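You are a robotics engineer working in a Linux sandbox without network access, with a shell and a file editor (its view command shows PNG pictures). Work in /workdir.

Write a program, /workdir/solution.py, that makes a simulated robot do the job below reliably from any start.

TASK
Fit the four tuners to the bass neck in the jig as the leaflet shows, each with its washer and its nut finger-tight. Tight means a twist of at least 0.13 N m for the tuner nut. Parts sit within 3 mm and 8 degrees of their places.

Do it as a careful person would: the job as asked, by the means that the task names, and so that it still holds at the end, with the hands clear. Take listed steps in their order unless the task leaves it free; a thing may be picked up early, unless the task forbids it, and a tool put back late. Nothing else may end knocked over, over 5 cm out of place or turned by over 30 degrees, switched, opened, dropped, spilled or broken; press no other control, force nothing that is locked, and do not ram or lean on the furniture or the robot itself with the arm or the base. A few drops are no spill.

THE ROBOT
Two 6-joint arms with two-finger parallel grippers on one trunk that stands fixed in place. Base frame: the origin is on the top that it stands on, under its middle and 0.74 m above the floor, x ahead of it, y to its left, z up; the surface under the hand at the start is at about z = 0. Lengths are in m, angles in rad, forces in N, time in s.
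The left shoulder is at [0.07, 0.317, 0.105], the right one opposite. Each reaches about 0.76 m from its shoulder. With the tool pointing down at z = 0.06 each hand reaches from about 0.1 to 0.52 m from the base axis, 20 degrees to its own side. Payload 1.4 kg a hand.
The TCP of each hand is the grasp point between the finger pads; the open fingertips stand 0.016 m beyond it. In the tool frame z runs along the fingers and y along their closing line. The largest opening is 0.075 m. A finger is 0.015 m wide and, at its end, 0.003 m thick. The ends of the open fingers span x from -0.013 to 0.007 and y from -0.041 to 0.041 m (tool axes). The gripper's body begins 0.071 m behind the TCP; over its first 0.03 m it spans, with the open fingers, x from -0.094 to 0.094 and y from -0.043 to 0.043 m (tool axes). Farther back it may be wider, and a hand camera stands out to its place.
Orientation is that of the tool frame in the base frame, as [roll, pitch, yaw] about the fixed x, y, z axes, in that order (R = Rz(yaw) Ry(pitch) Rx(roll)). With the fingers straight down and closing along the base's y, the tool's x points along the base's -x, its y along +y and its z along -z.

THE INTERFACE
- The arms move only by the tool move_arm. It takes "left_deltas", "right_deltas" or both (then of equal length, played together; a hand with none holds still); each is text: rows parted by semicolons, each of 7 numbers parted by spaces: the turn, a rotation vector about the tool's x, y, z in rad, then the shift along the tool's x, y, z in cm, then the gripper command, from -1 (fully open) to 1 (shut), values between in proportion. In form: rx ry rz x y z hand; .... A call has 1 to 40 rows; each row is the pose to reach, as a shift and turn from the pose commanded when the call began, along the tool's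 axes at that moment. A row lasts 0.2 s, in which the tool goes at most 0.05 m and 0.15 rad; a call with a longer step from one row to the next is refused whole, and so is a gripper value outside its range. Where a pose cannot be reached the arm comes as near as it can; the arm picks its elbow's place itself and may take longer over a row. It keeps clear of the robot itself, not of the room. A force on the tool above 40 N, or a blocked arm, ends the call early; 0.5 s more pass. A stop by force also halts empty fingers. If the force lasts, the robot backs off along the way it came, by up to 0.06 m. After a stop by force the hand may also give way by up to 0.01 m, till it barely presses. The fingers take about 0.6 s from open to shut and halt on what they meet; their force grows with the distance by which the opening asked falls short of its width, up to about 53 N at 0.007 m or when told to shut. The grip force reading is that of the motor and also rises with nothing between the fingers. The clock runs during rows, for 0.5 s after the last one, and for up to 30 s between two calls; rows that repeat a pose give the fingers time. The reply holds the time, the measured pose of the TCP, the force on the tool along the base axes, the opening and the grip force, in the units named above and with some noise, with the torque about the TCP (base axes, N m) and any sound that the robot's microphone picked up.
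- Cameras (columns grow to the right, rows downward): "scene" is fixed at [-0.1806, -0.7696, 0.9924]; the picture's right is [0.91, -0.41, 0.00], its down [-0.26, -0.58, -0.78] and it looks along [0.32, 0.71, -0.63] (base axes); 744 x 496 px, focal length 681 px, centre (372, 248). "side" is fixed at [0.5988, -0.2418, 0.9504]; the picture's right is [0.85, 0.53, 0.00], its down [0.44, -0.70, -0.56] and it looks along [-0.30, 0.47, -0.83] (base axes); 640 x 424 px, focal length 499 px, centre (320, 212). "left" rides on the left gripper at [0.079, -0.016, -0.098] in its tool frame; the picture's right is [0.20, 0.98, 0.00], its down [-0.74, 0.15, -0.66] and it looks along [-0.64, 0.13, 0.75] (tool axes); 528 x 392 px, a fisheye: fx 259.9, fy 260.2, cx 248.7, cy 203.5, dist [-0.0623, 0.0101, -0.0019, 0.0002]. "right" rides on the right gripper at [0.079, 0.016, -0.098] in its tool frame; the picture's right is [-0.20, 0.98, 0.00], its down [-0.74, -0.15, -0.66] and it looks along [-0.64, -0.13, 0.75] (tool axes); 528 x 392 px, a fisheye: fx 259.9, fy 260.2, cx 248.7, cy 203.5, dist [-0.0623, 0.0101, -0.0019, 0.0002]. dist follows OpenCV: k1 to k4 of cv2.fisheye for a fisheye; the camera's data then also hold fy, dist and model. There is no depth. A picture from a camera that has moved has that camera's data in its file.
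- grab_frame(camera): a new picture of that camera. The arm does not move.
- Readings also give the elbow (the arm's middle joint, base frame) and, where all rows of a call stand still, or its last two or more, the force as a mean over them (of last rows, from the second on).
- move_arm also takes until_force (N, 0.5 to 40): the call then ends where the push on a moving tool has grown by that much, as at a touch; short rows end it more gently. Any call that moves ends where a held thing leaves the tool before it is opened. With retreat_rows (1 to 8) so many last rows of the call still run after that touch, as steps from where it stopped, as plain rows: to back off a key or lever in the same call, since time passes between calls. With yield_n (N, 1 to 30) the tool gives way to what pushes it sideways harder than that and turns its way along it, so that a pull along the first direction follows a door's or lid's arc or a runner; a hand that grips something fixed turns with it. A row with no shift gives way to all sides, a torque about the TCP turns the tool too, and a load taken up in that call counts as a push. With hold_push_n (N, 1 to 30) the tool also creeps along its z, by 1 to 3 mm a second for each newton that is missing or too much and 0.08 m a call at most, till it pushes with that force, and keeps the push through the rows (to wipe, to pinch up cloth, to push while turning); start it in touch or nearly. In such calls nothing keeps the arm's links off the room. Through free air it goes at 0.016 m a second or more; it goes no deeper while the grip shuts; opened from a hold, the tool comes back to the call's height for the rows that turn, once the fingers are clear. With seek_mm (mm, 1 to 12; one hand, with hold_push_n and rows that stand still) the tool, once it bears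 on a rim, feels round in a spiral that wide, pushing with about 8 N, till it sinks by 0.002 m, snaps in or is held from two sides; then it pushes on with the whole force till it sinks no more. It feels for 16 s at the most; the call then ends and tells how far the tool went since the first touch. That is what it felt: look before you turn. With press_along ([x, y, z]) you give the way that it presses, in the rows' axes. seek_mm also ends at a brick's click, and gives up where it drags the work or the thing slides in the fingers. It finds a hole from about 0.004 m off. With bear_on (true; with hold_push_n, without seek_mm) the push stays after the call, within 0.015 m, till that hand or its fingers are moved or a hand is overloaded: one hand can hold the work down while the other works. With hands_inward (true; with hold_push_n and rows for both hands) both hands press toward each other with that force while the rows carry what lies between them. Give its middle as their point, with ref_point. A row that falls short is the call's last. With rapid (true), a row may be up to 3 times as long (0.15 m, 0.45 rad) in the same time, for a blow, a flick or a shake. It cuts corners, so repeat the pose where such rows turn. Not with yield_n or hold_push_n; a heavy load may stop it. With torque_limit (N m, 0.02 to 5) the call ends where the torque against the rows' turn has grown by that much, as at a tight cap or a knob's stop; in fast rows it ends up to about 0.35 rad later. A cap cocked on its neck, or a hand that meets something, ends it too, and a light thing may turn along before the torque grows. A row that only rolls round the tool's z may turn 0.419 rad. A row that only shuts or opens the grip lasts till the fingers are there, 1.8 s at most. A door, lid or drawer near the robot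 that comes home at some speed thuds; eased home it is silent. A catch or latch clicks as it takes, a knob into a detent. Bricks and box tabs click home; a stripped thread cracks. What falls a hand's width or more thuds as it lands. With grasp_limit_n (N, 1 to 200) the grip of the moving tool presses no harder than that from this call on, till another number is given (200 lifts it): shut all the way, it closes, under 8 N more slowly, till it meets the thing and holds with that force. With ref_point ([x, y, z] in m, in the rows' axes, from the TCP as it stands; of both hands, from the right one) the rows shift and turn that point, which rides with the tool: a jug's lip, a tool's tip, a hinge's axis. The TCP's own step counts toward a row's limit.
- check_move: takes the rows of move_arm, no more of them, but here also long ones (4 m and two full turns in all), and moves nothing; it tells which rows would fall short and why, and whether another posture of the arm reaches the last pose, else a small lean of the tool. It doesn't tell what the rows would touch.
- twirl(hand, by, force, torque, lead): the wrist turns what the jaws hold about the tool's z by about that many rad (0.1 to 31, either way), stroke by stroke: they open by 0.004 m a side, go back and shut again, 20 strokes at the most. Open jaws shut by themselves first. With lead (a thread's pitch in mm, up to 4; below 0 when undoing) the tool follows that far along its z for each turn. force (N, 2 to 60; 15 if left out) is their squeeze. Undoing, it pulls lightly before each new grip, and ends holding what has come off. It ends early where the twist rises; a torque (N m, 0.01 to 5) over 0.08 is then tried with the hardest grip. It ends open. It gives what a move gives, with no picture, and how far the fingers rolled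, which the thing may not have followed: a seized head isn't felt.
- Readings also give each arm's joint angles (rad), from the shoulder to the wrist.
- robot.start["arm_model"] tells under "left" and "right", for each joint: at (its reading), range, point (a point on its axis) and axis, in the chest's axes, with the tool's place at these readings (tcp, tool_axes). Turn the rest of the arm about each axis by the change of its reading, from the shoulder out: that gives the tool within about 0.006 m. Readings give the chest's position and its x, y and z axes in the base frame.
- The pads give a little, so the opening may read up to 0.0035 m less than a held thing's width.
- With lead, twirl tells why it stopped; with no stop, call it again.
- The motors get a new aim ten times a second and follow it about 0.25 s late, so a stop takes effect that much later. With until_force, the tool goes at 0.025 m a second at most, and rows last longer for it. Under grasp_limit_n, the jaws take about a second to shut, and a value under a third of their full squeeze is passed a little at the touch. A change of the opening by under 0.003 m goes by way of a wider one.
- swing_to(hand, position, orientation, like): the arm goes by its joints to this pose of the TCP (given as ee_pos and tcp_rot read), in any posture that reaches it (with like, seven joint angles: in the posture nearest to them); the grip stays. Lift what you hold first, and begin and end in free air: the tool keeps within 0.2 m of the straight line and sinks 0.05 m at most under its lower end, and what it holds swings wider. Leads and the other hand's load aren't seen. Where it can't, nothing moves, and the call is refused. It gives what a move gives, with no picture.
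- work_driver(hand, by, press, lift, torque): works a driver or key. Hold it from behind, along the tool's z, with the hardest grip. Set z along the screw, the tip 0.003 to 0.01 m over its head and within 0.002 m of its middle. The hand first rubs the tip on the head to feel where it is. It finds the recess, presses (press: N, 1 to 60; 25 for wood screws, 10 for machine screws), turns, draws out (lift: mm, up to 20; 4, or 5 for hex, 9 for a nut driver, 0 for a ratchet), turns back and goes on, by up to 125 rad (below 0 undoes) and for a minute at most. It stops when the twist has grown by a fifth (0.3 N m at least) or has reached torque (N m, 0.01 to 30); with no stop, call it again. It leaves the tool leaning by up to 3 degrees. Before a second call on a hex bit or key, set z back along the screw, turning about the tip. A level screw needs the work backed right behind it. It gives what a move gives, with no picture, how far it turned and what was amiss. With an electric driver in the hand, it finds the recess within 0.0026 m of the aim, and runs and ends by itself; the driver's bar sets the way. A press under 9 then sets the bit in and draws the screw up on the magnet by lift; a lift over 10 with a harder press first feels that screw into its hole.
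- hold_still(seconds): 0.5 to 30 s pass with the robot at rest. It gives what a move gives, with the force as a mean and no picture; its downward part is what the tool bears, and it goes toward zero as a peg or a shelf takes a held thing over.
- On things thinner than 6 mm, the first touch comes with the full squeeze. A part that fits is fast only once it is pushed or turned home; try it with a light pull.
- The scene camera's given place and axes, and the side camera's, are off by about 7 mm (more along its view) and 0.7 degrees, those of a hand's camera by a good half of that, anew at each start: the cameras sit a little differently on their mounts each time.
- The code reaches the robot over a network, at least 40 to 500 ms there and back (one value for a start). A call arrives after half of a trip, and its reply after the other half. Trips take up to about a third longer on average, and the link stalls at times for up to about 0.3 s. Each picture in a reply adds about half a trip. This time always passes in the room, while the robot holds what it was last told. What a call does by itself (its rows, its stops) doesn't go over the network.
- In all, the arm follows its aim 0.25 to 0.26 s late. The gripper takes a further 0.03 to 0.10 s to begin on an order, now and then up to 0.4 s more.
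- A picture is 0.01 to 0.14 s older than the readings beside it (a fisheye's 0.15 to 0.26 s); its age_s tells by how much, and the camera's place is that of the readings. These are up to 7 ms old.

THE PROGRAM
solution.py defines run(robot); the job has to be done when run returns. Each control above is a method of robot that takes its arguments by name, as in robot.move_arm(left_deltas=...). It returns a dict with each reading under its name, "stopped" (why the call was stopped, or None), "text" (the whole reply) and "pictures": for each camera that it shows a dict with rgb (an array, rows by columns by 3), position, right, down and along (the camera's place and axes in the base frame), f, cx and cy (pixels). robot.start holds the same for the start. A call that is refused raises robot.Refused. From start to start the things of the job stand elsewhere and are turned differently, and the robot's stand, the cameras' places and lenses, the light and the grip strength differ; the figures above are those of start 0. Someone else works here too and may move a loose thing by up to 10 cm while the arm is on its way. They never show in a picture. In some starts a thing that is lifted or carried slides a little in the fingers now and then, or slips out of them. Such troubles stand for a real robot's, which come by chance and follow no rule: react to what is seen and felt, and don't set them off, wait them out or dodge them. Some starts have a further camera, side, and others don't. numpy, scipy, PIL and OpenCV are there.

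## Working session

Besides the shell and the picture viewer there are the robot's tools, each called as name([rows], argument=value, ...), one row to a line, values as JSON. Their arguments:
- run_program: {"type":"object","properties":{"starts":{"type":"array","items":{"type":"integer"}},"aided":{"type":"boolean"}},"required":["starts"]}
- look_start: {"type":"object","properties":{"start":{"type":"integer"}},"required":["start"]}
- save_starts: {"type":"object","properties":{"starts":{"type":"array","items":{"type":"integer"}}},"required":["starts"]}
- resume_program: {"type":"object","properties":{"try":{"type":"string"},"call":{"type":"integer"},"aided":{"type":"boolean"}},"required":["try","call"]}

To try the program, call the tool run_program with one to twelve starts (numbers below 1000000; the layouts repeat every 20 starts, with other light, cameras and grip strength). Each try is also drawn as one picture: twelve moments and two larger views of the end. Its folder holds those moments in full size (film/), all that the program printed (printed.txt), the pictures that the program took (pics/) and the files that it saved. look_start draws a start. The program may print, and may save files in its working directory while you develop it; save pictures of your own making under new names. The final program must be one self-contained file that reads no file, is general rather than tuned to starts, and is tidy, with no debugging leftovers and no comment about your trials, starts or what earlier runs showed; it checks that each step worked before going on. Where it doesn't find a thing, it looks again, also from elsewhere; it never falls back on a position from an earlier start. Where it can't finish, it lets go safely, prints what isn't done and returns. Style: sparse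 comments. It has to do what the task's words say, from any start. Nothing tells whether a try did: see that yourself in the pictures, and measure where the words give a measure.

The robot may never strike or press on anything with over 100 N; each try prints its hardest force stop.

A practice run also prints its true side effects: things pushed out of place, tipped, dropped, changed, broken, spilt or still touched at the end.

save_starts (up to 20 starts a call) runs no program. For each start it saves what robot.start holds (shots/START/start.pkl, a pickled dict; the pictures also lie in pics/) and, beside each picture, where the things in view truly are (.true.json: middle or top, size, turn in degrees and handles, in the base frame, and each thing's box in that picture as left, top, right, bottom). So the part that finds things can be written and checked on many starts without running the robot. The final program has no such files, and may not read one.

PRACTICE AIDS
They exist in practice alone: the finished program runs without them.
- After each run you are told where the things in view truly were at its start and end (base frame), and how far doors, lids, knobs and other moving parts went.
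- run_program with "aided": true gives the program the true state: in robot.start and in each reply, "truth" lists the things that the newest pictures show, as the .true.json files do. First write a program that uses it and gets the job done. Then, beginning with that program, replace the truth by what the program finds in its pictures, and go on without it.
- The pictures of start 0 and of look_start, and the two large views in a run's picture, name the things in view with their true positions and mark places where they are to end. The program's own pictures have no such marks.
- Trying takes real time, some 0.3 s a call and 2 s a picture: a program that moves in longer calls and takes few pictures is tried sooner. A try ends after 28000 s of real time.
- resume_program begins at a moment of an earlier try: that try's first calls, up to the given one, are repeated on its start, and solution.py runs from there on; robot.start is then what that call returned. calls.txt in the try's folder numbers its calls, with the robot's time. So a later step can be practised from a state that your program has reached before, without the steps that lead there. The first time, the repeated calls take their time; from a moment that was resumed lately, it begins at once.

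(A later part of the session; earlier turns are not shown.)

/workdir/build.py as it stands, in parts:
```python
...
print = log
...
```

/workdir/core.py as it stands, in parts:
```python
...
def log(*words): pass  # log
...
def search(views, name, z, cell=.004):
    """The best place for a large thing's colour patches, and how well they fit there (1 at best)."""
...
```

run_program(starts=[40,41,42,43,44,45,46,47,48,50,52,59])

```text
start 40: the program ran to its end; ended at 1777 s after 581 calls; force stops 0; side effects: none; picture: runs/021_start40/film.png
truly, at the start (base frame, m): bass neck middle [0.471, 0.268, 0.016], turned -91.0 degrees; bass tuner middle [0.435, 0.572, 0.027], turned -88.0 degrees; tuner washer middle [0.337, 0.273, 0.016], turned 92.0 degrees; bass tuner middle [0.161, 0.475, 0.027], turned -73.0 degrees; tuner washer middle [0.339, 0.233, 0.016], turned 92.0 degrees; bass tuner middle [0.346, 0.419, 0.027], turned -96.0 degrees; tuner washer middle [0.34, 0.193, 0.016], turned 92.0 degrees; bass tuner middle [0.37, 0.346, 0.027], turned -95.0 degrees; tuner washer middle [0.341, 0.154, 0.016], turned 92.0 degrees; tuner nut middle [0.336, 0.541, 0.004], turned 142.0 degrees; tuner nut middle [0.338, 0.053, 0.004], turned 32.0 degrees; tuner nut middle [0.244, 0.331, 0.014], turned 160.0 degrees; tuner nut middle [0.284, 0.179, 0.009], turned -145.0 degrees; thumb nut middle [0.297, -0.304, 0.067], turned -90.0 degrees; scrap tray middle [0.392, -0.195, 0.016], turned -90.0 degrees; tube cage middle [0.297, -0.43, 0.123], turned -90.0 degrees
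truly, at the end (base frame, m): bass neck middle [0.258, 0.216, 0.04], turned -90.0 degrees; bass tuner middle [0.301, 0.003, 0.039], turned -92.0 degrees; tuner washer middle [0.234, 0.046, 0.039], turned 52.0 degrees; bass tuner middle [0.213, -0.006, 0.039], turned 88.0 degrees; tuner washer middle [0.281, 0.068, 0.039], turned 60.0 degrees; bass tuner middle [0.213, 0.053, 0.039], turned 88.0 degrees; tuner washer middle [0.233, -0.012, 0.039], turned 45.0 degrees; bass tuner middle [0.301, 0.061, 0.039], turned -92.0 degrees; tuner washer middle [0.281, 0.01, 0.039], turned 76.0 degrees; tuner nut middle [0.233, 0.046, 0.043], turned 60.0 degrees; tuner nut middle [0.281, 0.01, 0.043], turned 49.0 degrees; tuner nut middle [0.281, 0.068, 0.043], turned 82.0 degrees; tuner nut middle [0.233, -0.012, 0.043], turned 62.0 degrees; thumb nut middle [0.297, -0.304, 0.067], turned -90.0 degrees; tube cage middle [0.297, -0.43, 0.123], turned -90.0 degrees; tube amplifier middle [0.33, -0.43, 0.062], turned -90.0 degrees

start 41: the program ran to its end; ended at 1733 s after 607 calls; force stops 0; side effects: none; picture: runs/021_start41/film.png
truly, at the start (base frame, m): bass neck middle [0.483, 0.046, 0.016], turned -90.0 degrees; bass tuner middle [0.38, 0.342, 0.027], turned 8.0 degrees; tuner washer middle [0.335, 0.106, 0.016], turned 86.0 degrees; bass tuner middle [0.357, 0.253, 0.027], turned -95.0 degrees; tuner washer middle [0.333, 0.067, 0.016], turned 86.0 degrees; bass tuner middle [0.385, 0.169, 0.027], turned -89.0 degrees; tuner washer middle [0.33, 0.027, 0.016], turned 86.0 degrees; bass tuner middle [0.265, 0.308, 0.027], turned 105.0 degrees; tuner washer middle [0.328, -0.013, 0.016], turned 86.0 degrees; tuner nut middle [0.363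, -0.133, 0.004], turned 28.0 degrees; tuner nut middle [0.282, 0.094, 0.01], turned -1.0 degrees; tuner nut middle [0.276, 0.144, 0.014], turned 148.0 degrees; tuner nut middle [0.179, 0.039, 0.004], turned -105.0 degrees; scrap tray middle [0.392, -0.395, 0.016], turned -90.0 degrees; blown tube middle [0.247, -0.405, 0.052], turned -90.0 degrees; tube rest middle [0.247, -0.405, 0.01], turned -90.0 degrees
truly, at the end (base frame, m): bass neck middle [0.258, 0.015, 0.04], turned -90.0 degrees; bass tuner middle [0.301, -0.139, 0.039], turned -92.0 degrees; tuner washer middle [0.233, -0.155, 0.039], turned 77.0 degrees; bass tuner middle [0.213, -0.148, 0.039], turned 89.0 degrees; tuner washer middle [0.281, -0.132, 0.039], turned 77.0 degrees; bass tuner middle [0.213, -0.206, 0.039], turned 88.0 degrees; tuner washer middle [0.233, -0.213, 0.039], turned 65.0 degrees; bass tuner middle [0.301, -0.197, 0.039], turned -92.0 degrees; tuner washer middle [0.281, -0.19, 0.039], turned 56.0 degrees; tuner nut middle [0.281, -0.19, 0.043], turned -23.0 degrees; tuner nut middle [0.233, -0.154, 0.043], turned -10.0 degrees; tuner nut middle [0.281, -0.132, 0.043], turned 170.0 degrees; tuner nut middle [0.233, -0.212, 0.043], turned 151.0 degrees; blown tube middle [0.247, -0.405, 0.052], turned -90.0 degrees; scrap tray middle [0.392, -0.395, 0.016], turned -90.0 degrees; tube rest middle [0.247, -0.405, 0.01], turned -90.0 degrees

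start 42: the program ran to its end; ended at 1502 s after 541 calls; force stops 0; side effects: none; picture: runs/021_start42/film.png
truly, at the start (base frame, m): bass neck middle [0.469, 0.037, 0.016], turned -91.0 degrees; bass tuner middle [0.157, 0.224, 0.027], turned 80.0 degrees; tuner washer middle [0.338, 0.089, 0.016], turned 94.0 degrees; bass tuner middle [0.365, 0.287, 0.027], turned -113.0 degrees; tuner washer middle [0.341, 0.049, 0.016], turned 94.0 degrees; bass tuner middle [0.411, 0.384, 0.027], turned 50.0 degrees; tuner washer middle [0.343, 0.009, 0.016], turned 94.0 degrees; bass tuner middle [0.34, 0.192, 0.027], turned 140.0 degrees; tuner washer middle [0.346, -0.031, 0.016], turned 94.0 degrees; tuner nut middle [0.371, -0.088, 0.004], turned -52.0 degrees; tuner nut middle [0.378, -0.146, 0.004], turned 105.0 degrees; tuner nut middle [0.29, 0.007, 0.004], turned -113.0 degrees; tuner nut middle [0.247, -0.051, 0.014], turned -167.0 degrees; scrap tray middle [0.392, -0.395, 0.016], turned -90.0 degrees; blown tube middle [0.247, -0.405, 0.052], turned -90.0 degrees; tube rest middle [0.247, -0.405, 0.01], turned -90.0 degrees
truly, at the end (base frame, m): bass neck middle [0.257, 0.015, 0.04], turned -90.0 degrees; bass tuner middle [0.212, -0.206, 0.039], turned 90.0 degrees; tuner washer middle [0.233, -0.154, 0.039], turned -26.0 degrees; bass tuner middle [0.301, -0.139, 0.039], turned -92.0 degrees; tuner washer middle [0.281, -0.132, 0.039], turned 28.0 degrees; bass tuner middle [0.301, -0.196, 0.039], turned -90.0 degrees; tuner washer middle [0.232, -0.212, 0.039], turned 80.0 degrees; bass tuner middle [0.213, -0.148, 0.039], turned 88.0 degrees; tuner washer middle [0.281, -0.19, 0.039], turned 74.0 degrees; tuner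 nut middle [0.233, -0.212, 0.043], turned -90.0 degrees; tuner nut middle [0.281, -0.19, 0.043], turned 94.0 degrees; tuner nut middle [0.233, -0.154, 0.043], turned -137.0 degrees; tuner nut middle [0.281, -0.132, 0.043], turned 173.0 degrees; blown tube middle [0.247, -0.405, 0.052], turned -90.0 degrees; scrap tray middle [0.392, -0.395, 0.016], turned -90.0 degrees; tube rest middle [0.247, -0.405, 0.01], turned -90.0 degrees

start 43: the program ran to its end; ended at 1740 s after 598 calls; force stops 0; side effects: none; picture: runs/021_start43/film.png
truly, at the start (base frame, m): bass neck middle [0.471, 0.014, 0.016], turned -89.0 degrees; bass tuner middle [0.197, 0.366, 0.027], turned 38.0 degrees; tuner washer middle [0.338, 0.075, 0.016], turned 90.0 degrees; bass tuner middle [0.366, 0.262, 0.027], turned -71.0 degrees; tuner washer middle [0.338, 0.035, 0.016], turned 90.0 degrees; bass tuner middle [0.344, 0.376, 0.027], turned 154.0 degrees; tuner washer middle [0.338, -0.005, 0.016], turned 90.0 degrees; bass tuner middle [0.365, 0.137, 0.027], turned -90.0 degrees; tuner washer middle [0.338, -0.045, 0.016], turned 90.0 degrees; tuner nut middle [0.287, 0.115, 0.01], turned 82.0 degrees; tuner nut middle [0.372, -0.099, 0.004], turned -121.0 degrees; tuner nut middle [0.285, 0.004, 0.009], turned 35.0 degrees; tuner nut middle [0.358, 0.187, 0.004], turned -63.0 degrees; scrap tray middle [0.392, -0.395, 0.016], turned -90.0 degrees; blown tube middle [0.247, -0.405, 0.052], turned -90.0 degrees; tube rest middle [0.247, -0.405, 0.01], turned -90.0 degrees
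truly, at the end (base frame, m): bass neck middle [0.257, 0.015, 0.04], turned -90.0 degrees; bass tuner middle [0.301, -0.196, 0.039], turned -91.0 degrees; tuner washer middle [0.233, -0.154, 0.039], turned 148.0 degrees; bass tuner middle [0.301, -0.139, 0.039], turned -92.0 degrees; tuner washer middle [0.281, -0.132, 0.039], turned 89.0 degrees; bass tuner middle [0.213, -0.148, 0.039], turned 88.0 degrees; tuner washer middle [0.232, -0.213, 0.039], turned 55.0 degrees; bass tuner middle [0.213, -0.206, 0.039], turned 89.0 degrees; tuner washer middle [0.281, -0.19, 0.039], turned 74.0 degrees; tuner nut middle [0.281, -0.132, 0.043], turned -9.0 degrees; tuner nut middle [0.281, -0.19, 0.043], turned -173.0 degrees; tuner nut middle [0.233, -0.212, 0.043], turned -27.0 degrees; tuner nut middle [0.233, -0.154, 0.043], turned -135.0 degrees; blown tube middle [0.247, -0.405, 0.052], turned -90.0 degrees; scrap tray middle [0.392, -0.395, 0.016], turned -90.0 degrees; tube rest middle [0.247, -0.405, 0.01], turned -90.0 degrees

start 44: the program ran to its end; ended at 1844 s after 672 calls; force stops 0; side effects: none; picture: runs/021_start44/film.png
truly, at the start (base frame, m): bass neck middle [0.374, 0.028, 0.016], turned -90.0 degrees; bass tuner middle [0.293, 0.413, 0.027], turned 12.0 degrees; tuner washer middle [0.224, 0.115, 0.016], turned 96.0 degrees; bass tuner middle [0.265, 0.318, 0.027], turned -56.0 degrees; tuner washer middle [0.228, 0.076, 0.016], turned 96.0 degrees; bass tuner middle [0.249, 0.249, 0.027], turned -91.0 degrees; tuner washer middle [0.233, 0.036, 0.016], turned 96.0 degrees; bass tuner middle [0.252, 0.19, 0.027], turned -102.0 degrees; tuner washer middle [0.237, -0.004, 0.016], turned 96.0 degrees; tuner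 nut middle [0.293, -0.02, 0.008], turned 6.0 degrees; tuner nut middle [0.148, 0.202, 0.014], turned 137.0 degrees; tuner nut middle [0.171, 0.083, 0.014], turned -68.0 degrees; tuner nut middle [0.159, -0.028, 0.014], turned -171.0 degrees; scrap tray middle [0.292, -0.345, 0.016], turned -90.0 degrees; bass neck leaflet middle [0.541, 0.069, 0.133], turned -90.0 degrees; blown tube middle [0.147, -0.355, 0.052], turned -90.0 degrees
truly, at the end (base frame, m): bass neck middle [0.157, 0.066, 0.04], turned -90.0 degrees; bass tuner middle [0.113, -0.155, 0.039], turned 88.0 degrees; tuner washer middle [0.133, -0.104, 0.039], turned 168.0 degrees; bass tuner middle [0.113, -0.097, 0.039], turned 88.0 degrees; tuner washer middle [0.181, -0.082, 0.039], turned 91.0 degrees; bass tuner middle [0.201, -0.146, 0.039], turned -92.0 degrees; tuner washer middle [0.133, -0.162, 0.039], turned 114.0 degrees; bass tuner middle [0.201, -0.089, 0.039], turned -92.0 degrees; tuner washer middle [0.181, -0.14, 0.039], turned 92.0 degrees; tuner nut middle [0.181, -0.082, 0.043], turned -80.0 degrees; tuner nut middle [0.181, -0.14, 0.043], turned -176.0 degrees; tuner nut middle [0.133, -0.104, 0.043], turned -102.0 degrees; tuner nut middle [0.133, -0.162, 0.043], turned 150.0 degrees; scrap tray middle [0.292, -0.345, 0.016], turned -90.0 degrees; blown tube middle [0.147, -0.355, 0.052], turned -90.0 degrees; thumb nut middle [0.197, -0.454, 0.067], turned -90.0 degrees

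start 45: the program ran to its end; ended at 1613 s after 586 calls; force stops 0; side effects: none; picture: runs/021_start45/film.png
truly, at the start (base frame, m): bass neck middle [0.478, 0.0, 0.016], turned -90.0 degrees; bass tuner middle [0.398, 0.365, 0.027], turned -123.0 degrees; tuner washer middle [0.334, 0.079, 0.016], turned 94.0 degrees; bass tuner middle [0.361, 0.244, 0.027], turned 90.0 degrees; tuner washer middle [0.337, 0.039, 0.016], turned 94.0 degrees; bass tuner middle [0.282, 0.32, 0.027], turned -136.0 degrees; tuner washer middle [0.34, -0.001, 0.016], turned 94.0 degrees; bass tuner middle [0.368, 0.142, 0.027], turned -89.0 degrees; tuner washer middle [0.343, -0.04, 0.016], turned 94.0 degrees; tuner nut middle [0.366, -0.113, 0.004], turned -74.0 degrees; tuner nut middle [0.295, 0.044, 0.004], turned 52.0 degrees; tuner nut middle [0.391, 0.048, 0.012], turned 161.0 degrees; tuner nut middle [0.309, 0.197, 0.004], turned 85.0 degrees; scrap tray middle [0.392, -0.395, 0.016], turned -90.0 degrees; blown tube middle [0.247, -0.405, 0.052], turned -90.0 degrees; tube rest middle [0.247, -0.405, 0.01], turned -90.0 degrees
truly, at the end (base frame, m): bass neck middle [0.257, 0.015, 0.04], turned -90.0 degrees; bass tuner middle [0.301, -0.139, 0.039], turned -92.0 degrees; tuner washer middle [0.233, -0.154, 0.039], turned 167.0 degrees; bass tuner middle [0.301, -0.197, 0.039], turned -92.0 degrees; tuner washer middle [0.281, -0.132, 0.039], turned 122.0 degrees; bass tuner middle [0.213, -0.148, 0.039], turned 89.0 degrees; tuner washer middle [0.233, -0.212, 0.039], turned 55.0 degrees; bass tuner middle [0.213, -0.206, 0.039], turned 88.0 degrees; tuner washer middle [0.281, -0.19, 0.039], turned 79.0 degrees; tuner nut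 middle [0.281, -0.19, 0.043], turned -85.0 degrees; tuner nut middle [0.233, -0.212, 0.043], turned 37.0 degrees; tuner nut middle [0.281, -0.132, 0.043], turned 157.0 degrees; tuner nut middle [0.233, -0.154, 0.043], turned -11.0 degrees; blown tube middle [0.247, -0.405, 0.052], turned -90.0 degrees; scrap tray middle [0.392, -0.395, 0.016], turned -90.0 degrees; tube rest middle [0.247, -0.405, 0.01], turned -90.0 degrees

start 46: the program ran to its end; ended at 1839 s after 666 calls; force stops 0; side effects: none; picture: runs/021_start46/film.png
truly, at the start (base frame, m): bass neck middle [0.466, -0.013, 0.016], turned -91.0 degrees; bass tuner middle [0.4, 0.358, 0.027], turned 87.0 degrees; tuner washer middle [0.342, 0.008, 0.016], turned 90.0 degrees; bass tuner middle [0.349, 0.296, 0.027], turned 83.0 degrees; tuner washer middle [0.342, -0.032, 0.016], turned 90.0 degrees; bass tuner middle [0.354, 0.215, 0.027], turned -112.0 degrees; tuner washer middle [0.342, -0.072, 0.016], turned 90.0 degrees; bass tuner middle [0.349, 0.128, 0.027], turned -96.0 degrees; tuner washer middle [0.342, -0.112, 0.016], turned 90.0 degrees; tuner nut middle [0.285, -0.081, 0.009], turned 94.0 degrees; tuner nut middle [0.246, -0.084, 0.014], turned -7.0 degrees; tuner nut middle [0.254, 0.128, 0.014], turned 138.0 degrees; tuner nut middle [0.194, -0.064, 0.004], turned 41.0 degrees; scrap tray middle [0.392, -0.395, 0.016], turned -90.0 degrees; blown tube middle [0.247, -0.405, 0.052], turned -90.0 degrees; tube rest middle [0.247, -0.405, 0.01], turned -90.0 degrees
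truly, at the end (base frame, m): bass neck middle [0.257, 0.016, 0.04], turned -90.0 degrees; bass tuner middle [0.213, -0.206, 0.039], turned 88.0 degrees; tuner washer middle [0.233, -0.154, 0.039], turned 75.0 degrees; bass tuner middle [0.301, -0.196, 0.039], turned -91.0 degrees; tuner washer middle [0.281, -0.132, 0.039], turned 99.0 degrees; bass tuner middle [0.213, -0.148, 0.039], turned 88.0 degrees; tuner washer middle [0.233, -0.212, 0.039], turned 76.0 degrees; bass tuner middle [0.301, -0.138, 0.039], turned -92.0 degrees; tuner washer middle [0.28, -0.19, 0.039], turned 107.0 degrees; tuner nut middle [0.233, -0.212, 0.043], turned 91.0 degrees; tuner nut middle [0.281, -0.132, 0.043], turned -69.0 degrees; tuner nut middle [0.233, -0.154, 0.043], turned 8.0 degrees; tuner nut middle [0.281, -0.19, 0.043], turned -87.0 degrees; blown tube middle [0.247, -0.405, 0.052], turned -90.0 degrees; scrap tray middle [0.392, -0.395, 0.016], turned -90.0 degrees; tube rest middle [0.247, -0.405, 0.01], turned -90.0 degrees

start 47: the program ran to its end; ended at 656 s after 325 calls; force stops 0; side effects: none; picture: runs/021_start47/film.png
truly, at the start (base frame, m): bass neck middle [0.466, -0.03, 0.016], turned -89.0 degrees; bass tuner middle [0.407, 0.374, 0.027], turned 24.0 degrees; tuner washer middle [0.338, 0.075, 0.016], turned 90.0 degrees; bass tuner middle [0.352, 0.239, 0.027], turned -99.0 degrees; tuner washer middle [0.338, 0.035, 0.016], turned 90.0 degrees; bass tuner middle [0.355, 0.171, 0.027], turned -76.0 degrees; tuner washer middle [0.338, -0.005, 0.016], turned 90.0 degrees; bass tuner middle [0.311, 0.351, 0.027], turned 159.0 degrees; tuner washer middle [0.338, -0.045, 0.016], turned 90.0 degrees; tuner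 nut middle [0.25, 0.149, 0.014], turned -68.0 degrees; tuner nut middle [0.237, 0.192, 0.014], turned 78.0 degrees; tuner nut middle [0.371, -0.11, 0.004], turned 42.0 degrees; tuner nut middle [0.29, -0.048, 0.004], turned 113.0 degrees; scrap tray middle [0.392, -0.395, 0.016], turned -90.0 degrees; blown tube middle [0.247, -0.405, 0.052], turned -90.0 degrees; tube rest middle [0.247, -0.405, 0.01], turned -90.0 degrees
truly, at the end (base frame, m): bass neck middle [0.368, 0.016, 0.024], turned -87.0 degrees; bass tuner middle [0.301, -0.138, 0.039], turned -90.0 degrees; tuner washer middle [0.339, 0.075, 0.021], turned 91.0 degrees; bass tuner middle [0.213, -0.206, 0.039], turned 90.0 degrees; tuner washer middle [0.338, 0.035, 0.016], turned 90.0 degrees; bass tuner middle [0.213, -0.148, 0.039], turned 91.0 degrees; tuner washer middle [0.338, -0.005, 0.016], turned 90.0 degrees; bass tuner middle [0.303, -0.195, 0.038], turned -88.0 degrees; tuner washer middle [0.338, -0.045, 0.016], turned 90.0 degrees; tuner nut middle [0.174, 0.111, 0.004], turned -86.0 degrees; tuner nut middle [0.126, 0.087, 0.004], turned 12.0 degrees; tuner nut middle [0.174, -0.049, 0.004], turned -166.0 degrees; blown tube middle [0.247, -0.405, 0.052], turned -90.0 degrees; scrap tray middle [0.392, -0.395, 0.016], turned -90.0 degrees; tube rest middle [0.247, -0.405, 0.01], turned -90.0 degrees; thumb nut middle [0.297, -0.504, 0.067], turned -90.0 degrees

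start 48: the program ran to its end; ended at 1709 s after 601 calls; force stops 0; side effects: none; picture: runs/021_start48/film.png
truly, at the start (base frame, m): bass neck middle [0.458, -0.018, 0.016], turned -90.0 degrees; bass tuner middle [0.353, 0.315, 0.027], turned -85.0 degrees; tuner washer middle [0.338, 0.125, 0.016], turned 90.0 degrees; bass tuner middle [0.499, 0.428, 0.027], turned -120.0 degrees; tuner washer middle [0.338, 0.085, 0.016], turned 90.0 degrees; bass tuner middle [0.18, 0.359, 0.027], turned 3.0 degrees; tuner washer middle [0.338, 0.045, 0.016], turned 90.0 degrees; bass tuner middle [0.363, 0.185, 0.027], turned -95.0 degrees; tuner washer middle [0.338, 0.005, 0.016], turned 90.0 degrees; tuner nut middle [0.384, 0.237, 0.004], turned -6.0 degrees; tuner nut middle [0.294, 0.163, 0.004], turned 96.0 degrees; tuner nut middle [0.291, 0.061, 0.004], turned -159.0 degrees; tuner nut middle [0.25, 0.098, 0.014], turned -117.0 degrees; scrap tray middle [0.392, -0.345, 0.016], turned -90.0 degrees; blown tube middle [0.247, -0.355, 0.052], turned -90.0 degrees; thumb nut middle [0.297, -0.454, 0.067], turned -90.0 degrees
truly, at the end (base frame, m): bass neck middle [0.257, 0.065, 0.04], turned -90.0 degrees; bass tuner middle [0.213, -0.156, 0.039], turned 89.0 degrees; tuner washer middle [0.233, -0.104, 0.039], turned 86.0 degrees; bass tuner middle [0.213, -0.098, 0.039], turned 88.0 degrees; tuner washer middle [0.281, -0.082, 0.039], turned 135.0 degrees; bass tuner middle [0.301, -0.146, 0.039], turned -90.0 degrees; tuner washer middle [0.232, -0.162, 0.039], turned 123.0 degrees; bass tuner middle [0.301, -0.089, 0.039], turned -92.0 degrees; tuner washer middle [0.28, -0.14, 0.039], turned 78.0 degrees; tuner nut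 middle [0.233, -0.104, 0.043], turned -89.0 degrees; tuner nut middle [0.281, -0.082, 0.043], turned -75.0 degrees; tuner nut middle [0.233, -0.162, 0.043], turned -144.0 degrees; tuner nut middle [0.281, -0.14, 0.043], turned 155.0 degrees; blown tube middle [0.247, -0.355, 0.052], turned -90.0 degrees; scrap tray middle [0.392, -0.345, 0.016], turned -90.0 degrees; thumb nut middle [0.297, -0.454, 0.067], turned -90.0 degrees

start 50: the program ran to its end; ended at 519 s after 259 calls; force stops 0; side effects: none; picture: runs/021_start50/film.png
truly, at the start (base frame, m): bass neck middle [0.421, 0.026, 0.016], turned -92.0 degrees; bass tuner middle [0.345, 0.431, 0.027], turned 99.0 degrees; tuner washer middle [0.288, 0.125, 0.016], turned 90.0 degrees; bass tuner middle [0.308, 0.329, 0.027], turned -89.0 degrees; tuner washer middle [0.288, 0.085, 0.016], turned 90.0 degrees; bass tuner middle [0.169, 0.358, 0.027], turned -79.0 degrees; tuner washer middle [0.288, 0.045, 0.016], turned 90.0 degrees; bass tuner middle [0.315, 0.187, 0.027], turned -90.0 degrees; tuner washer middle [0.288, 0.005, 0.016], turned 90.0 degrees; tuner nut middle [0.288, -0.06, 0.004], turned 91.0 degrees; tuner nut middle [0.242, 0.177, 0.004], turned -164.0 degrees; tuner nut middle [0.202, 0.248, 0.014], turned 19.0 degrees; tuner nut middle [0.205, -0.018, 0.014], turned 12.0 degrees; scrap tray middle [0.342, -0.345, 0.016], turned -90.0 degrees; blown tube middle [0.197, -0.355, 0.052], turned -90.0 degrees; thumb nut middle [0.247, -0.454, 0.067], turned -90.0 degrees
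truly, at the end (base frame, m): bass neck middle [0.421, 0.026, 0.016], turned -92.0 degrees; bass tuner middle [0.163, -0.098, 0.039], turned 90.0 degrees; tuner washer middle [0.288, 0.125, 0.016], turned 90.0 degrees; bass tuner middle [0.251, -0.088, 0.039], turned -90.0 degrees; tuner washer middle [0.288, 0.085, 0.016], turned 90.0 degrees; bass tuner middle [0.169, 0.358, 0.027], turned -79.0 degrees; tuner washer middle [0.288, 0.045, 0.016], turned 90.0 degrees; bass tuner middle [0.163, -0.156, 0.039], turned 90.0 degrees; tuner washer middle [0.288, 0.005, 0.016], turned 90.0 degrees; tuner nut middle [0.288, -0.06, 0.004], turned 91.0 degrees; tuner nut middle [0.242, 0.177, 0.004], turned -164.0 degrees; tuner nut middle [0.202, 0.248, 0.014], turned 19.0 degrees; tuner nut middle [0.205, -0.018, 0.014], turned 12.0 degrees; scrap tray middle [0.342, -0.345, 0.016], turned -90.0 degrees; blown tube middle [0.197, -0.355, 0.052], turned -90.0 degrees; thumb nut middle [0.247, -0.454, 0.067], turned -90.0 degrees

start 52: the program ran to its end; ended at 1711 s after 633 calls; force stops 0; side effects: none; picture: runs/021_start52/film.png
truly, at the start (base frame, m): bass neck middle [0.476, -0.021, 0.016], turned -90.0 degrees; bass tuner middle [0.42, 0.375, 0.027], turned -36.0 degrees; tuner washer middle [0.348, -0.033, 0.016], turned 80.0 degrees; bass tuner middle [0.16, 0.21, 0.027], turned -168.0 degrees; tuner washer middle [0.341, -0.073, 0.016], turned 80.0 degrees; bass tuner middle [0.364, 0.269, 0.027], turned 10.0 degrees; tuner washer middle [0.334, -0.112, 0.016], turned 80.0 degrees; bass tuner middle [0.371, 0.095, 0.027], turned -63.0 degrees; tuner washer middle [0.327, -0.151, 0.016], turned 80.0 degrees; tuner nut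 middle [0.182, 0.113, 0.004], turned -65.0 degrees; tuner nut middle [0.316, 0.389, 0.004], turned 28.0 degrees; tuner nut middle [0.401, -0.025, 0.012], turned 149.0 degrees; tuner nut middle [0.205, -0.044, 0.004], turned -79.0 degrees; scrap tray middle [0.392, -0.395, 0.016], turned -90.0 degrees; blown tube middle [0.247, -0.405, 0.052], turned -90.0 degrees; tube rest middle [0.247, -0.405, 0.01], turned -90.0 degrees
truly, at the end (base frame, m): bass neck middle [0.256, 0.015, 0.04], turned -90.0 degrees; bass tuner middle [0.213, -0.148, 0.039], turned 89.0 degrees; tuner washer middle [0.233, -0.155, 0.039], turned 78.0 degrees; bass tuner middle [0.213, -0.206, 0.039], turned 88.0 degrees; tuner washer middle [0.281, -0.132, 0.039], turned 77.0 degrees; bass tuner middle [0.301, -0.139, 0.039], turned -92.0 degrees; tuner washer middle [0.233, -0.212, 0.039], turned 78.0 degrees; bass tuner middle [0.301, -0.196, 0.039], turned -90.0 degrees; tuner washer middle [0.281, -0.19, 0.039], turned 87.0 degrees; tuner nut middle [0.281, -0.132, 0.043], turned -157.0 degrees; tuner nut middle [0.233, -0.154, 0.043], turned -148.0 degrees; tuner nut middle [0.233, -0.212, 0.043], turned 76.0 degrees; tuner nut middle [0.281, -0.19, 0.043], turned 143.0 degrees; blown tube middle [0.247, -0.405, 0.052], turned -90.0 degrees; scrap tray middle [0.392, -0.395, 0.016], turned -90.0 degrees; tube rest middle [0.247, -0.405, 0.01], turned -90.0 degrees

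start 59: the program ran to its end; ended at 2753 s after 1039 calls; force stops 0; side effects: none; picture: runs/021_start59/film.png
truly, at the start (base frame, m): bass neck middle [0.47, -0.019, 0.016], turned -90.0 degrees; bass tuner middle [0.457, 0.298, 0.027], turned -82.0 degrees; tuner washer middle [0.338, 0.08, 0.016], turned 89.0 degrees; bass tuner middle [0.443, 0.384, 0.027], turned -65.0 degrees; tuner washer middle [0.337, 0.04, 0.016], turned 89.0 degrees; bass tuner middle [0.355, 0.242, 0.027], turned -73.0 degrees; tuner washer middle [0.337, 0.0, 0.016], turned 89.0 degrees; bass tuner middle [0.169, 0.332, 0.027], turned -125.0 degrees; tuner washer middle [0.336, -0.04, 0.016], turned 89.0 degrees; tuner nut middle [0.189, -0.007, 0.004], turned 77.0 degrees; tuner nut middle [0.317, 0.166, 0.004], turned -148.0 degrees; tuner nut middle [0.271, -0.068, 0.014], turned -66.0 degrees; tuner nut middle [0.401, 0.015, 0.008], turned -171.0 degrees; scrap tray middle [0.392, -0.395, 0.016], turned -90.0 degrees; blown tube middle [0.247, -0.405, 0.052], turned -90.0 degrees; tube rest middle [0.247, -0.405, 0.01], turned -90.0 degrees
truly, at the end (base frame, m): bass neck middle [0.258, 0.016, 0.04], turned -90.0 degrees; bass tuner middle [0.213, -0.206, 0.039], turned 89.0 degrees; tuner washer middle [0.233, -0.154, 0.039], turned -180.0 degrees; bass tuner middle [0.301, -0.197, 0.039], turned -92.0 degrees; tuner washer middle [0.281, -0.132, 0.039], turned 137.0 degrees; bass tuner middle [0.301, -0.139, 0.039], turned -92.0 degrees; tuner washer middle [0.233, -0.212, 0.039], turned 57.0 degrees; bass tuner middle [0.213, -0.147, 0.039], turned 88.0 degrees; tuner washer middle [0.281, -0.19, 0.039], turned 78.0 degrees; tuner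 nut middle [0.233, -0.212, 0.043], turned -32.0 degrees; tuner nut middle [0.233, -0.154, 0.043], turned 90.0 degrees; tuner nut middle [0.281, -0.19, 0.043], turned -95.0 degrees; tuner nut middle [0.281, -0.132, 0.043], turned 156.0 degrees; blown tube middle [0.247, -0.405, 0.052], turned -90.0 degrees; scrap tray middle [0.392, -0.395, 0.016], turned -90.0 degrees; tube rest middle [0.247, -0.405, 0.01], turned -90.0 degrees
```

```bash
cd /workdir; mkdir -p tmp/src_021; cp src/* tmp/src_021/; for s in 40 41 42 43 44 45 46 47 48 50 52 59; do echo "== $s"; grep -E "Trouble|Not done|All four|Traceback|rake |inspect |seek |drag" runs/021_start$s/log.txt | cut -c1-150 | awk '{k=$0; sub(/^\[[0-9 ]*\] /,"",k); if(k==p){n++} else {if(n)print "   x"n+1; n=0; print; p=k}} END{if(n)print "   x"n+1}' | head -30; done
```

```text
== 40
[44 98] rake LeaningNut left 12.51 [272.6 184.1   8.4] [14.   0.2  0. ] [11, 11, 11, 11, 11, 11, 3, 3]
[51 118] seek [272.6 184.1   8.4]
[359 952] Trouble: a nut is no longer where it was.
[361 957] seek [150.1 118.6   3.5]
[371 976] Trouble: a nut is no longer where it was.
[373 980] seek [150.  118.3   3.5]
[383 998] Trouble: a nut is no longer where it was.
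[385 1003] seek [150.2 118.2   3.5]
[581 1777] All four tuners are fitted.
== 41
[33 64] inspect [300. 110.  11.]
[40 79] rake UprightNut left 15.16 [299.6 107.7   8.4] [17.7 -3.4  0. ] [12, 12, 12, 12, 12, 12, 12, 12, 12, 12]
[47 98] seek [299.6 107.7   8.4]
[327 729] Trouble: a washer is no longer where it was.
[329 733] seek [356.2 113.4  16. ]
[607 1733] All four tuners are fitted.
== 42
[541 1502] All four tuners are fitted.
== 43
[33 65] inspect [278. 132.  11.]
[40 81] rake LeaningNut left 11.17 [276.5  20.5   8.6] [12.2  6.8  0. ] [11, 11, 11, 11, 11, 11, 8, 3]
[47 100] seek [276.5  20.5   8.6]
[54 118] rake UprightNut left 15.61 [280.5 130.8   9.4] [17.9 -2.   0. ] [12, 12, 12, 12, 12, 12, 12, 12, 12, 12]
[61 136] seek [280.5 130.8   9.4]
[598 1740] All four tuners are fitted.
== 44
[33 63] rake LeaningNut left 16.83 [282.9 -26.7   7.9] [ -5.6 -25.4   0. ] [9, 9, 9, 9, 9, 9, 9, 9, 3, 3, 3, 3]
[40 82] seek [282.9 -26.7   7.9]
[52 116] Trouble: a tuner is no longer where it was.
[54 119] seek [232.  196.3  27. ]
[432 1080] Trouble: the right arm stopped: out of reach.
   x9
[672 1844] All four tuners are fitted.
== 45
[100 210] Trouble: the left arm stopped: stopped in row 17 (left hand): the held thing left the tool; the commanded pose is now the measured one.
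[103 213] seek [169.9 103.8  55.2]
[586 1613] All four tuners are fitted.
== 46
[33 60] rake LeaningNut right 17.91 [279.5 -77.    8.7] [16.5 11.2  0. ] [17, 17, 11, 11, 11, 11, 8, 3, 3, 3]
[41 82] seek [279.5 -77.    8.7]
[184 409] Trouble: a nut is no longer where it was.
[186 412] seek [240.8 -79.9  13.5]
[196 430] Trouble: a nut is no longer where it was.
[198 433] seek [240.6 -80.1  13.5]
[565 1513] Trouble: a nut is no longer where it was.
[567 1516] seek [170.8  98.4   3.5]
[580 1546] Trouble: a nut is no longer where it was.
[582 1549] seek [169.6  97.6   3.5]
[594 1578] Trouble: a nut is no longer where it was.
[596 1582] seek [169.1  97.6   3.5]
[666 1839] All four tuners are fitted.
== 47
[36 69] Trouble: a tuner is no longer where it was.
[38 73] seek [344.6 189.9  27. ]
[245 532] Trouble: the headstock has caught on a tuner.
[247 538] Trouble: a place is out of reach.
   x38
[325 656] Not done: 1 neck to fit, 4 washers to put on, 4 nuts to tighten.
== 48
[334 731] Trouble: a nut is no longer where it was.
[336 735] seek [171.2   9.8   3.5]
[601 1708] All four tuners are fitted.
== 50
[95 207] Trouble: a place is out of reach.
   x3
[128 283] Trouble: a tuner cannot be got at.
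[156 332] Trouble: the left arm stopped: stopped in row 6 (left hand): the arm was blocked; the commanded pose is now the measured one.
[159 338] Trouble: the left arm stopped: stopped in row 4 (left hand): the arm was blocked; the commanded pose is now the measured one.
   x2
[163 345] Trouble: a tuner cannot be got at.
[193 393] Trouble: a place is out of reach.
   x3
[196 404] Trouble: a tuner cannot be got at.
[224 448] Trouble: a place is out of reach.
   x3
[227 459] Trouble: a tuner cannot be got at.
[255 505] Trouble: a place is out of reach.
   x3
[259 519] Not done: 1 tuners to seat, 1 neck to fit, 4 washers to put on, 4 nuts to tighten.
== 52
[33 59] drag right 0.06 [36.  0.  0.  0.  0.  0.] 16.127270253311796 [ 19.  -40.   25.5]
[40 75]  dragged [-1.3  2.2  0. ] [-2.2 -0.6 -0.2]
[68 120] MARK drag_board
[100 192] Trouble: a tuner does not sink into its pocket.
[633 1711] All four tuners are fitted.
== 59
[33 64] inspect [384.  28.  11.]
[39 78] inspect [226. 194.  11.]
[45 92] inspect [120. 394.  11.]
[51 105] inspect [610. 322.  11.]
[83 170] inspect [382.  28.  11.]
[89 189] inspect [226. 194.  11.]
[95 202] inspect [504. 234.  11.]
[101 218] inspect [118. 390.  11.]
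[107 232] inspect [624. 324.  11.]
[113 249] inspect [618. 284.  11.]
[151 344] inspect [382.  28.  11.]
[158 362] inspect [226. 194.  11.]
[164 377] inspect [504. 234.  11.]
[170 393] inspect [118. 390.  11.]
[202 450] inspect [382.  28.  11.]
[208 466] inspect [226. 194.  11.]
[214 480] inspect [558. 266.  11.]
[220 496] inspect [414. 340.  11.]
[226 508] inspect [118. 402.  11.]
[232 523] inspect [392. 416.  11.]
[268 612] inspect [382.  28.  11.]
[275 628] inspect [226. 194.  11.]
[281 641] inspect [558. 266.  11.]
[287 658] inspect [414. 340.  11.]
[319 718] inspect [382.  28.  11.]
[325 736] inspect [226. 194.  11.]
[331 749] inspect [ 254. -252.   11.]
[338 765] inspect [116. 396.  11.]
[345 782] inspect [612. 324.  11.]
[351 798] inspect [ 618. -210.   11.]
```

```bash
cd /workdir; cat tmp/lg.sh; grep -E "home|tuner [0-3]|fetch|MARK|level| neck |Trouble|hold" runs/021_start47/log.txt | cut -c1-200 | sed -n 1,90p
```

```text
#!/bin/bash
# lg.sh run from to [width]
grep -v settle /workdir/runs/$1/log.txt | awk -v a=$2 -v b=$3 '{n=substr($1,2)+0; if(n>=a && n<=b) print}' | cut -c1-${4:-200}
[11 17] neck [ 452.  -209.6] 0.95
[33 60] MARK survey
[35 69]  confirm tuner 0.0 [0. 0. 0. 0. 0. 0.]
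[36 69]  confirm tuner 0.0 [0. 0. 0. 0. 0. 0.]
[36 69] Trouble: a tuner is no longer where it was.
[38 73] MARK recover
[45 86] MARK seek
[47 95]  confirm tuner 0.9 [ 0.1  0.6  0.  -0.   0.  -0.6]
[49 99]  grip tuner 12.3 [ 0.4 -0.6  2.3] [ 1.3 -0.6  2.2]
[51 101]  hold 0.91 [ 0.2  0.2 -0.   0.1 -0.5  0.3] 12.3
[53 105]  hold 0.89 [-0.   0.2  0.   0.3  0.3  0. ] 12.3
[56 110] fetch tuner right 0.55 [179.8 138.2   0. ] 0
[59 123]  confirm tuner 0.73 [ 0.   0.7  0.  -0.  -0.  -0.9]
[61 127]  grip tuner 12.4 [0.6 0.2 1.8] [-0.2 -0.2  2.4]
[63 128]  hold 0.71 [ 0.5 -0.  -0.  -0.1  0.9  1.1] 12.4
[65 135]  hold 0.84 [-0.1 -0.4 -0.2 -0.3  1.7  0.5] 12.4
[71 152]  home 3 -1 [ 0.4 -0.5 -0.2  0.2 -0.3  0. ] [2.4 1.  1.6]
[74 156] MARK seat_tuner
[77 167]  confirm tuner 0.82 [ 0.8 -0.6 -0.   0.   0.   0.2]
[79 171]  grip tuner 12.8 [0.1 0.3 1.3] [0.8 0.1 1.9]
[81 173]  hold 0.91 [-0.9 -0.4 -0.4 -0.4  0.6  0.4] 12.8
[83 177]  hold 0.89 [ 0.4  0.9  0.  -0.   0.9  0.8] 12.8
[86 182] fetch tuner right 0.3 [180.1 139.5   0. ] 0
[89 194]  confirm tuner 0.77 [-0.7  1.7  0.  -0.   0.   1.6]
[91 198]  grip tuner 12.8 [ 0.7 -0.1  0.6] [0.3 0.8 1.4]
[93 200]  hold 0.75 [-1.5 -0.1 -0.2 -1.3  0.9 -0.9] 12.8
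[95 207]  hold 0.68 [ 0.2 -0.7 -0.1 -1.2  0.8  0.7] 12.7
[100 220]  home 1 1 [-0.2 -0.6 -1.4 -0.1 -0.1  0.3] [ 1.   0.8 -0.5]
[103 224] MARK seat_tuner
[106 233]  confirm tuner 0.93 [-0.1 -0.1 -0.  -0.  -0.  -1. ]
[108 237]  grip tuner 12.5 [-0.9 -1.8  0.8] [-0.5 -0.1  2.7]
[110 239]  hold 0.88 [-1.   0.8 -0.3  0.1  0.4 -0.3] 12.5
[112 244]  hold 0.63 [ 0.7  0.2 -0.1 -0.  -0.3 -1. ] 12.5
[116 252] fetch tuner right 0.46 [181.2 138.5   0. ] 0
[119 264]  confirm tuner 0.84 [-0.1 -1.9 -0.  -0.  -0.  -1.7]
[121 268]  grip tuner 12.8 [-0.4  1.6  2.6] [-0.2  1.1  2.5]
[123 269]  hold 0.83 [-0.6  0.1 -0.1  0.8  1.2 -1.2] 12.8
[125 277]  hold 0.7 [ 1.   0.   0.1 -1.4 -0.5 -1.4] 12.8
[132 298]  home 0 -1 [ 0.7  0.6 -0.5  0.4  0.   0.1] [0.1 0.3 0.5]
[135 302] MARK seat_tuner
[138 312]  confirm tuner 0.85 [ 0.8  0.8  0.   0.  -0.   0.6]
[140 316]  grip tuner 12.6 [ 0.4 -1.7  1.5] [ 0.6 -0.3  1.6]
[142 318]  hold 0.79 [-0.5  0.4 -0.   1.  -1.1  1.1] 12.6
[144 322]  hold 0.82 [-0.2  0.2  0.   0.1 -0.1  0. ] 12.6
[147 327] fetch tuner right 0.44 [179.8 139.7   0. ] 0
[150 338]  confirm tuner 0.8 [-1.8  0.3 -0.  -0.   0.   0.2]
[153 345]  grip tuner 12.6 [-0.  -1.4 -2.2] [0.1 0.3 0.3]
[155 347]  hold 0.94 [-0.6  0.  -0.  -0.2  1.1 -0.6] 12.6
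[157 351]  hold 0.79 [-0.9 -0.2 -0.1 -0.   1.2  1.6] 12.6
[162 364]  home 2 1 [ 1.  -0.8 -0.2 -0.1 -0.2 -0.2] [-0.1  1.   0.4]
[165 368] MARK seat_tuner
[172 383]  hold 0.56 [-0.4  0.  -0.1 -0.1  0.2  0. ] 20.7
[177 394] MARK tidy
[184 408]  hold 0.44 [-1.4 -0.4  0.9 -0.2  0.   0.5] 18.1
[189 417] MARK tidy
[195 428]  hold 0.55 [-0.5 -0.4 -0.2 -0.8 -1.2 -0.8] 18.5
[200 438] MARK tidy
[205 448]  tuner 1 0.62 [-0.5 -0.6 -0.   0.   0.   0.7]
[205 448]  tuner 0 0.91 [-0.3  0.1 -0.   0.   0.  -1.5]
[205 448]  tuner 2 0.91 [-0.2  0.  -0.   0.   0.  -0.4]
[205 448]  tuner 3 0.87 [-0.8 -0.7  0.  -0.   0.   2.2]
[206 450] MARK check_tuners
[208 453] neck grasp -0.8726646259971648 [ -0.  204.8  21. ] 25.000000000000004
[218 470]  neck left 0.84 [ 0.1  0.6 -0.  -0.3  0.5  0. ] on jig [210.3 -45.2  21.4   0.1   0.8   1. ] [-2.1  0.7 -5. ]
[220 474]  neck left 0.8 [ 0.1 -0.  -0.  -0.   0.   0. ] on jig [108.3   3.   49.    0.6   1.1   0.1] [ 5.2 -3.6 -3.2]
[222 478]  neck left 0.82 [ 0.1  0.  -0.   0.  -0.   0. ] on jig [-0.1  3.4 83.6  0.8  0.6  0.1] [ 2.6 -1.7 -2.8]
[223 478]  neck right 0.85 [ 0.1  0.2 -0.4 -0.   0.1 -0. ] on jig [-0.1  3.5 83.4  0.7  0.7  0.1] [ 2.6 -1.7 -2.8]
[223 478] level 0.072
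[226 486]  neck right 0.84 [-0.4 -0.1  0.5 -0.3 -0.   0. ] on jig [-0.3  2.3 70.1  0.3  0.3  0.2] [ 0.6 -0.3 -3.3]
[229 494]  neck right 0.81 [ 0.   4.2  0.4 -2.   0.4 -0. ] on jig [ 0.7  5.6 77.4 -1.9  0.4  0.2] [-0.2 -1.3 -4. ]
[232 501]  neck right 0.82 [ 0.3  0.1 -0.4 -0.1 -0.1  0.1] on jig [ 1.1 -0.6 72.4 -0.2 -0.1  0.1] [ 1.  -0.3 -2.7]
[235 509]  neck right 0.83 [-0.7 -0.5 -0.1 -0.1  0.  -0.2] on jig [-0.1  0.7 70.8  0.1  0.1  0. ] [ 0.5 -0.7 -3. ]
[235 509] level 0.06
[237 513]  neck right 0.87 [ 0.4  0.3  0.2  0.1 -0.   0.1] on jig [ 0.   0.2 60.7 -0.  -0.1  0. ] [ 1.  -0.6 -2.7]
[237 513] level 0.051
[240 521]  neck right 0.88 [-0.2 -0.   0.1  0.   0.1  0. ] on jig [ 0.1  0.5 49.5  0.1  0.1  0.1] [ 1.8 -0.3 -3.4]
[240 521] level 0.042
[243 528]  neck right 0.82 [ 0.1  0.1 -0.1 -0.4 -0.   0.1] on jig [ 0.8 -1.7 48.3 -1.1 -0.2 -0. ] [ 1.   0.2 -3. ]
[245 532]  neck right 0.84 [-0.  -0.5  0.2 -1.2 -0.  -0.2] on jig [ 0.2 -1.2 48.2 -1.7  0.  -0. ] [ 0.7  0.2 -2.7]
[245 532] Trouble: the headstock has caught on a tuner.
[247 538] Trouble: a place is out of reach.
[249 541] Trouble: a place is out of reach.
[251 544] Trouble: a place is out of reach.
[253 546] Trouble: a place is out of reach.
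[255 549] Trouble: a place is out of reach.
[257 552] Trouble: a place is out of reach.
[259 555] Trouble: a place is out of reach.
[261 558] Trouble: a place is out of reach.
[263 561] Trouble: a place is out of reach.
[265 564] Trouble: a place is out of reach.
```

View /workdir/runs/021_start47/film.png

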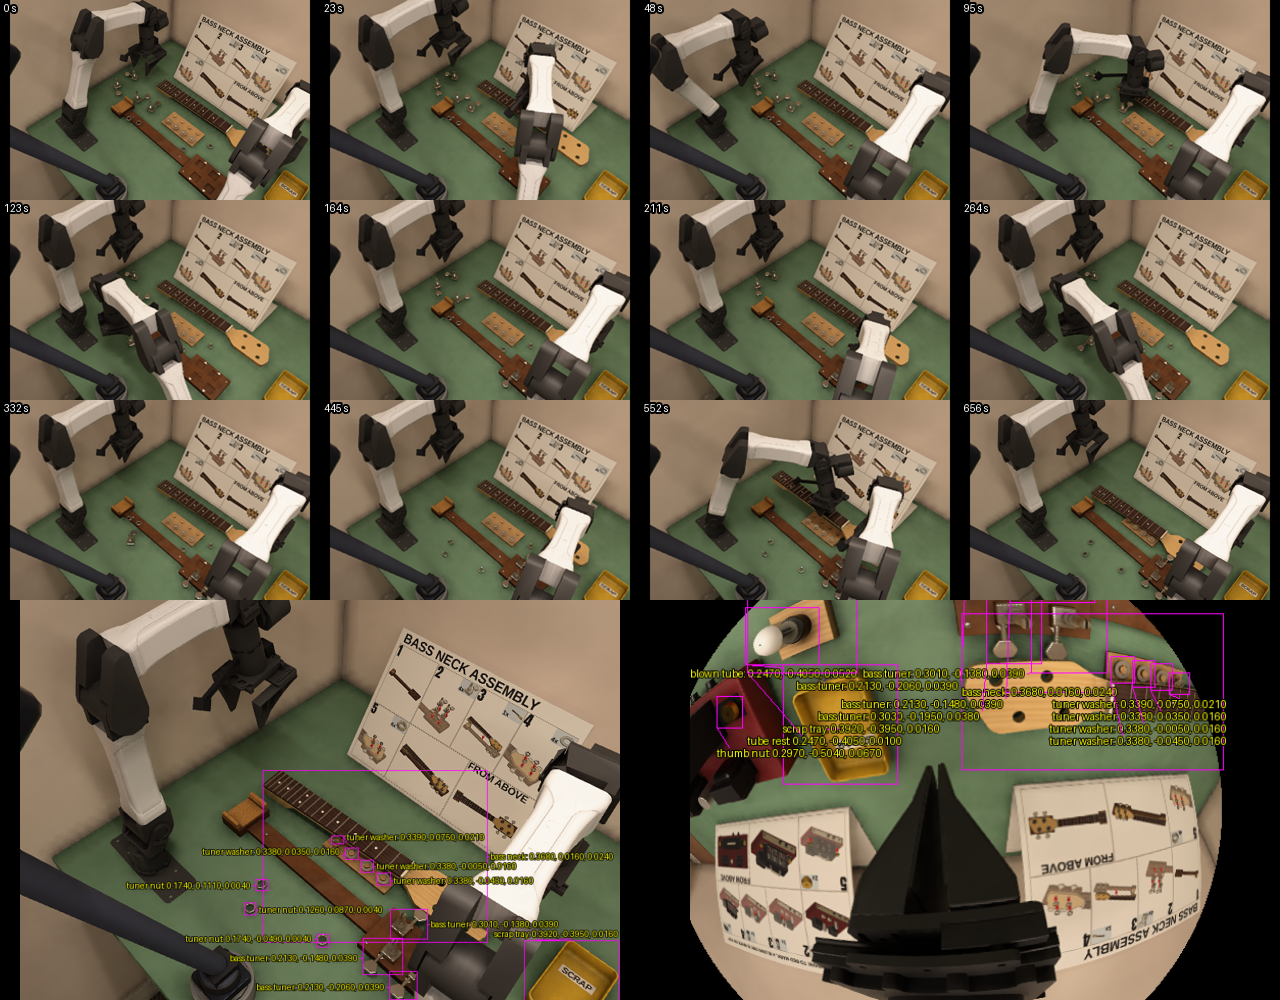

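```bash
cd /workdir; python - <<'E'
import re,glob
for f in sorted(glob.glob('runs/019_start*/log.txt')+glob.glob('runs/021_start*/log.txt')):
    out=''
    for l in open(f):
        m=re.search(r'\] level ([\d.]+)',l)
        if m: out+=('\n   ' if m[1]=='0.072' else '')+f' |{float(m[1])*1000:.0f}:'; lv=m[1]
        m=re.search(r'neck right [\d.]+ \[.*?\] on jig \[(.*?)\]',l)
        if m and out and lv in('0.051','0.042','0.032'): x=[float(a) for a in m[1].split()]; out+=f' ({x[0]:.1f},{x[1]:.1f},{x[2]:.0f},{x[3]:.1f})'
        if 'caught' in l: out+=' CAUGHT'
    if out: print(f[5:16],out.replace('|72: |60: ','').replace('|22:',''))
E
```

```text
019_start29 
    |51: (0.2,0.4,50,0.1) |42: (-1.1,-0.5,45,-0.7) |32: (-1.1,-0.3,31,0.1) 
019_start31 
    |51: (-0.4,0.7,48,0.2) (0.3,0.6,50,0.1) |42: (0.6,-1.6,48,-1.0) (0.1,-1.0,48,-1.3) |32: (-0.5,-0.2,39,-2.0) (-0.5,0.5,28,0.0) 
019_start32 
    |51: (-1.6,0.5,49,0.3) (-0.7,0.1,50,0.1) |42: (-0.5,-0.4,46,-0.9) |32: (-0.5,-0.2,32,0.1) 
019_start33 
    |51: (0.3,0.8,50,0.1) |42: (-0.5,-0.1,44,-0.7) |32: (-0.1,-0.0,32,-0.0) 
019_start34 
    |51: (-0.1,0.0,51,0.0) |42: (-0.4,-1.0,48,-1.0) (0.0,-0.1,41,-0.1) |32: (-0.5,-0.2,32,0.1) 
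019_start35 
    |51: (0.8,0.5,50,0.2) (-0.6,0.2,50,-0.0) |42: (-0.1,-0.9,49,-1.8) (-0.4,0.4,40,0.1) |32: (-0.3,-0.6,33,-0.2) 
019_start36 
    |51: (-1.7,0.5,50,0.3) (0.4,-0.2,50,0.1) |42: (-0.8,-0.5,46,-0.9) |32: (-0.9,0.4,31,-0.1) 
019_start37 
    |51: (-0.4,1.0,50,0.2) (0.2,-0.6,50,0.1) |42: (0.2,-1.1,48,-1.3) (-1.3,0.5,42,-0.1) |32: (-1.0,0.4,29,0.5) 
019_start38 
    |51: (-1.7,-0.7,52,-0.3) (-0.3,0.4,50,0.1) |42: (0.4,-1.1,47,-1.3) (-0.1,0.3,41,-0.0) |32: (-0.4,-1.3,39,-1.7) (-0.5,-1.2,34,-0.7)  CAUGHT
    |51: (-0.1,-0.4,51,0.0) |42: (-0.5,-0.6,46,-1.2) |32: (-1.0,-0.3,31,0.1) 
021_start40 
    |51: (0.1,-0.8,51,1.3) |42: (-0.2,-0.7,50,-2.4) (-0.9,-1.1,48,-1.9) |32: (-0.8,-1.1,41,-1.4) (-0.5,-1.4,33,-0.4) 
021_start41 
    |51: (-0.9,0.5,49,0.2) (-0.9,0.8,49,0.3) |42: (-0.9,-0.0,44,-0.6) |32: (-0.4,-0.7,33,-0.2) 
021_start42 
    |51: (-0.7,0.4,50,0.1) |42: (-0.7,0.0,42,-0.1) |32: (-0.8,-0.3,32,0.1) 
021_start43 
    |51: (0.2,0.4,50,0.1) |42: (0.0,-0.9,47,-1.1) (-0.2,-0.4,42,-0.1) |32: (-0.0,-1.0,34,-0.1) 
021_start44 
    |51: (-0.6,-0.0,51,0.3) |42: (-0.1,-1.0,48,-1.3) (-0.2,-1.1,47,-2.0) |32: (0.1,-0.5,32,1.1) 
021_start45 
    |51: (0.4,1.1,49,0.2) (0.5,1.5,50,0.1) |42: (0.0,-0.8,42,-0.3) |32: (-0.2,-0.6,31,0.2) 
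021_start46 
    |51: (-2.2,-0.4,50,-0.1) (-0.8,0.3,50,0.2) |42: (-0.9,-0.0,44,-0.2) |32: (-0.5,-0.2,33,0.1) 
021_start47 
    |51: (0.1,0.5,50,0.1) |42: (0.8,-1.7,48,-1.1) (0.2,-1.2,48,-1.7) CAUGHT
021_start48 
    |51: (-1.3,-0.5,52,-0.1) (0.7,0.3,50,0.1) |42: (-0.5,-0.7,47,-1.0) (-0.3,-0.1,44,-0.5) |32: (0.1,0.2,33,-0.2) 
021_start52 
    |51: (-0.2,0.3,50,0.2) |42: (0.3,-1.6,49,-1.7) (-1.1,0.1,40,0.2) |32: (-1.0,0.4,31,0.1) 
021_start59 
    |51: (0.3,0.2,50,-0.0) |42: (0.0,-0.6,48,-1.6) (0.0,0.2,40,0.1) |32: (-0.3,0.8,29,0.3) 
```

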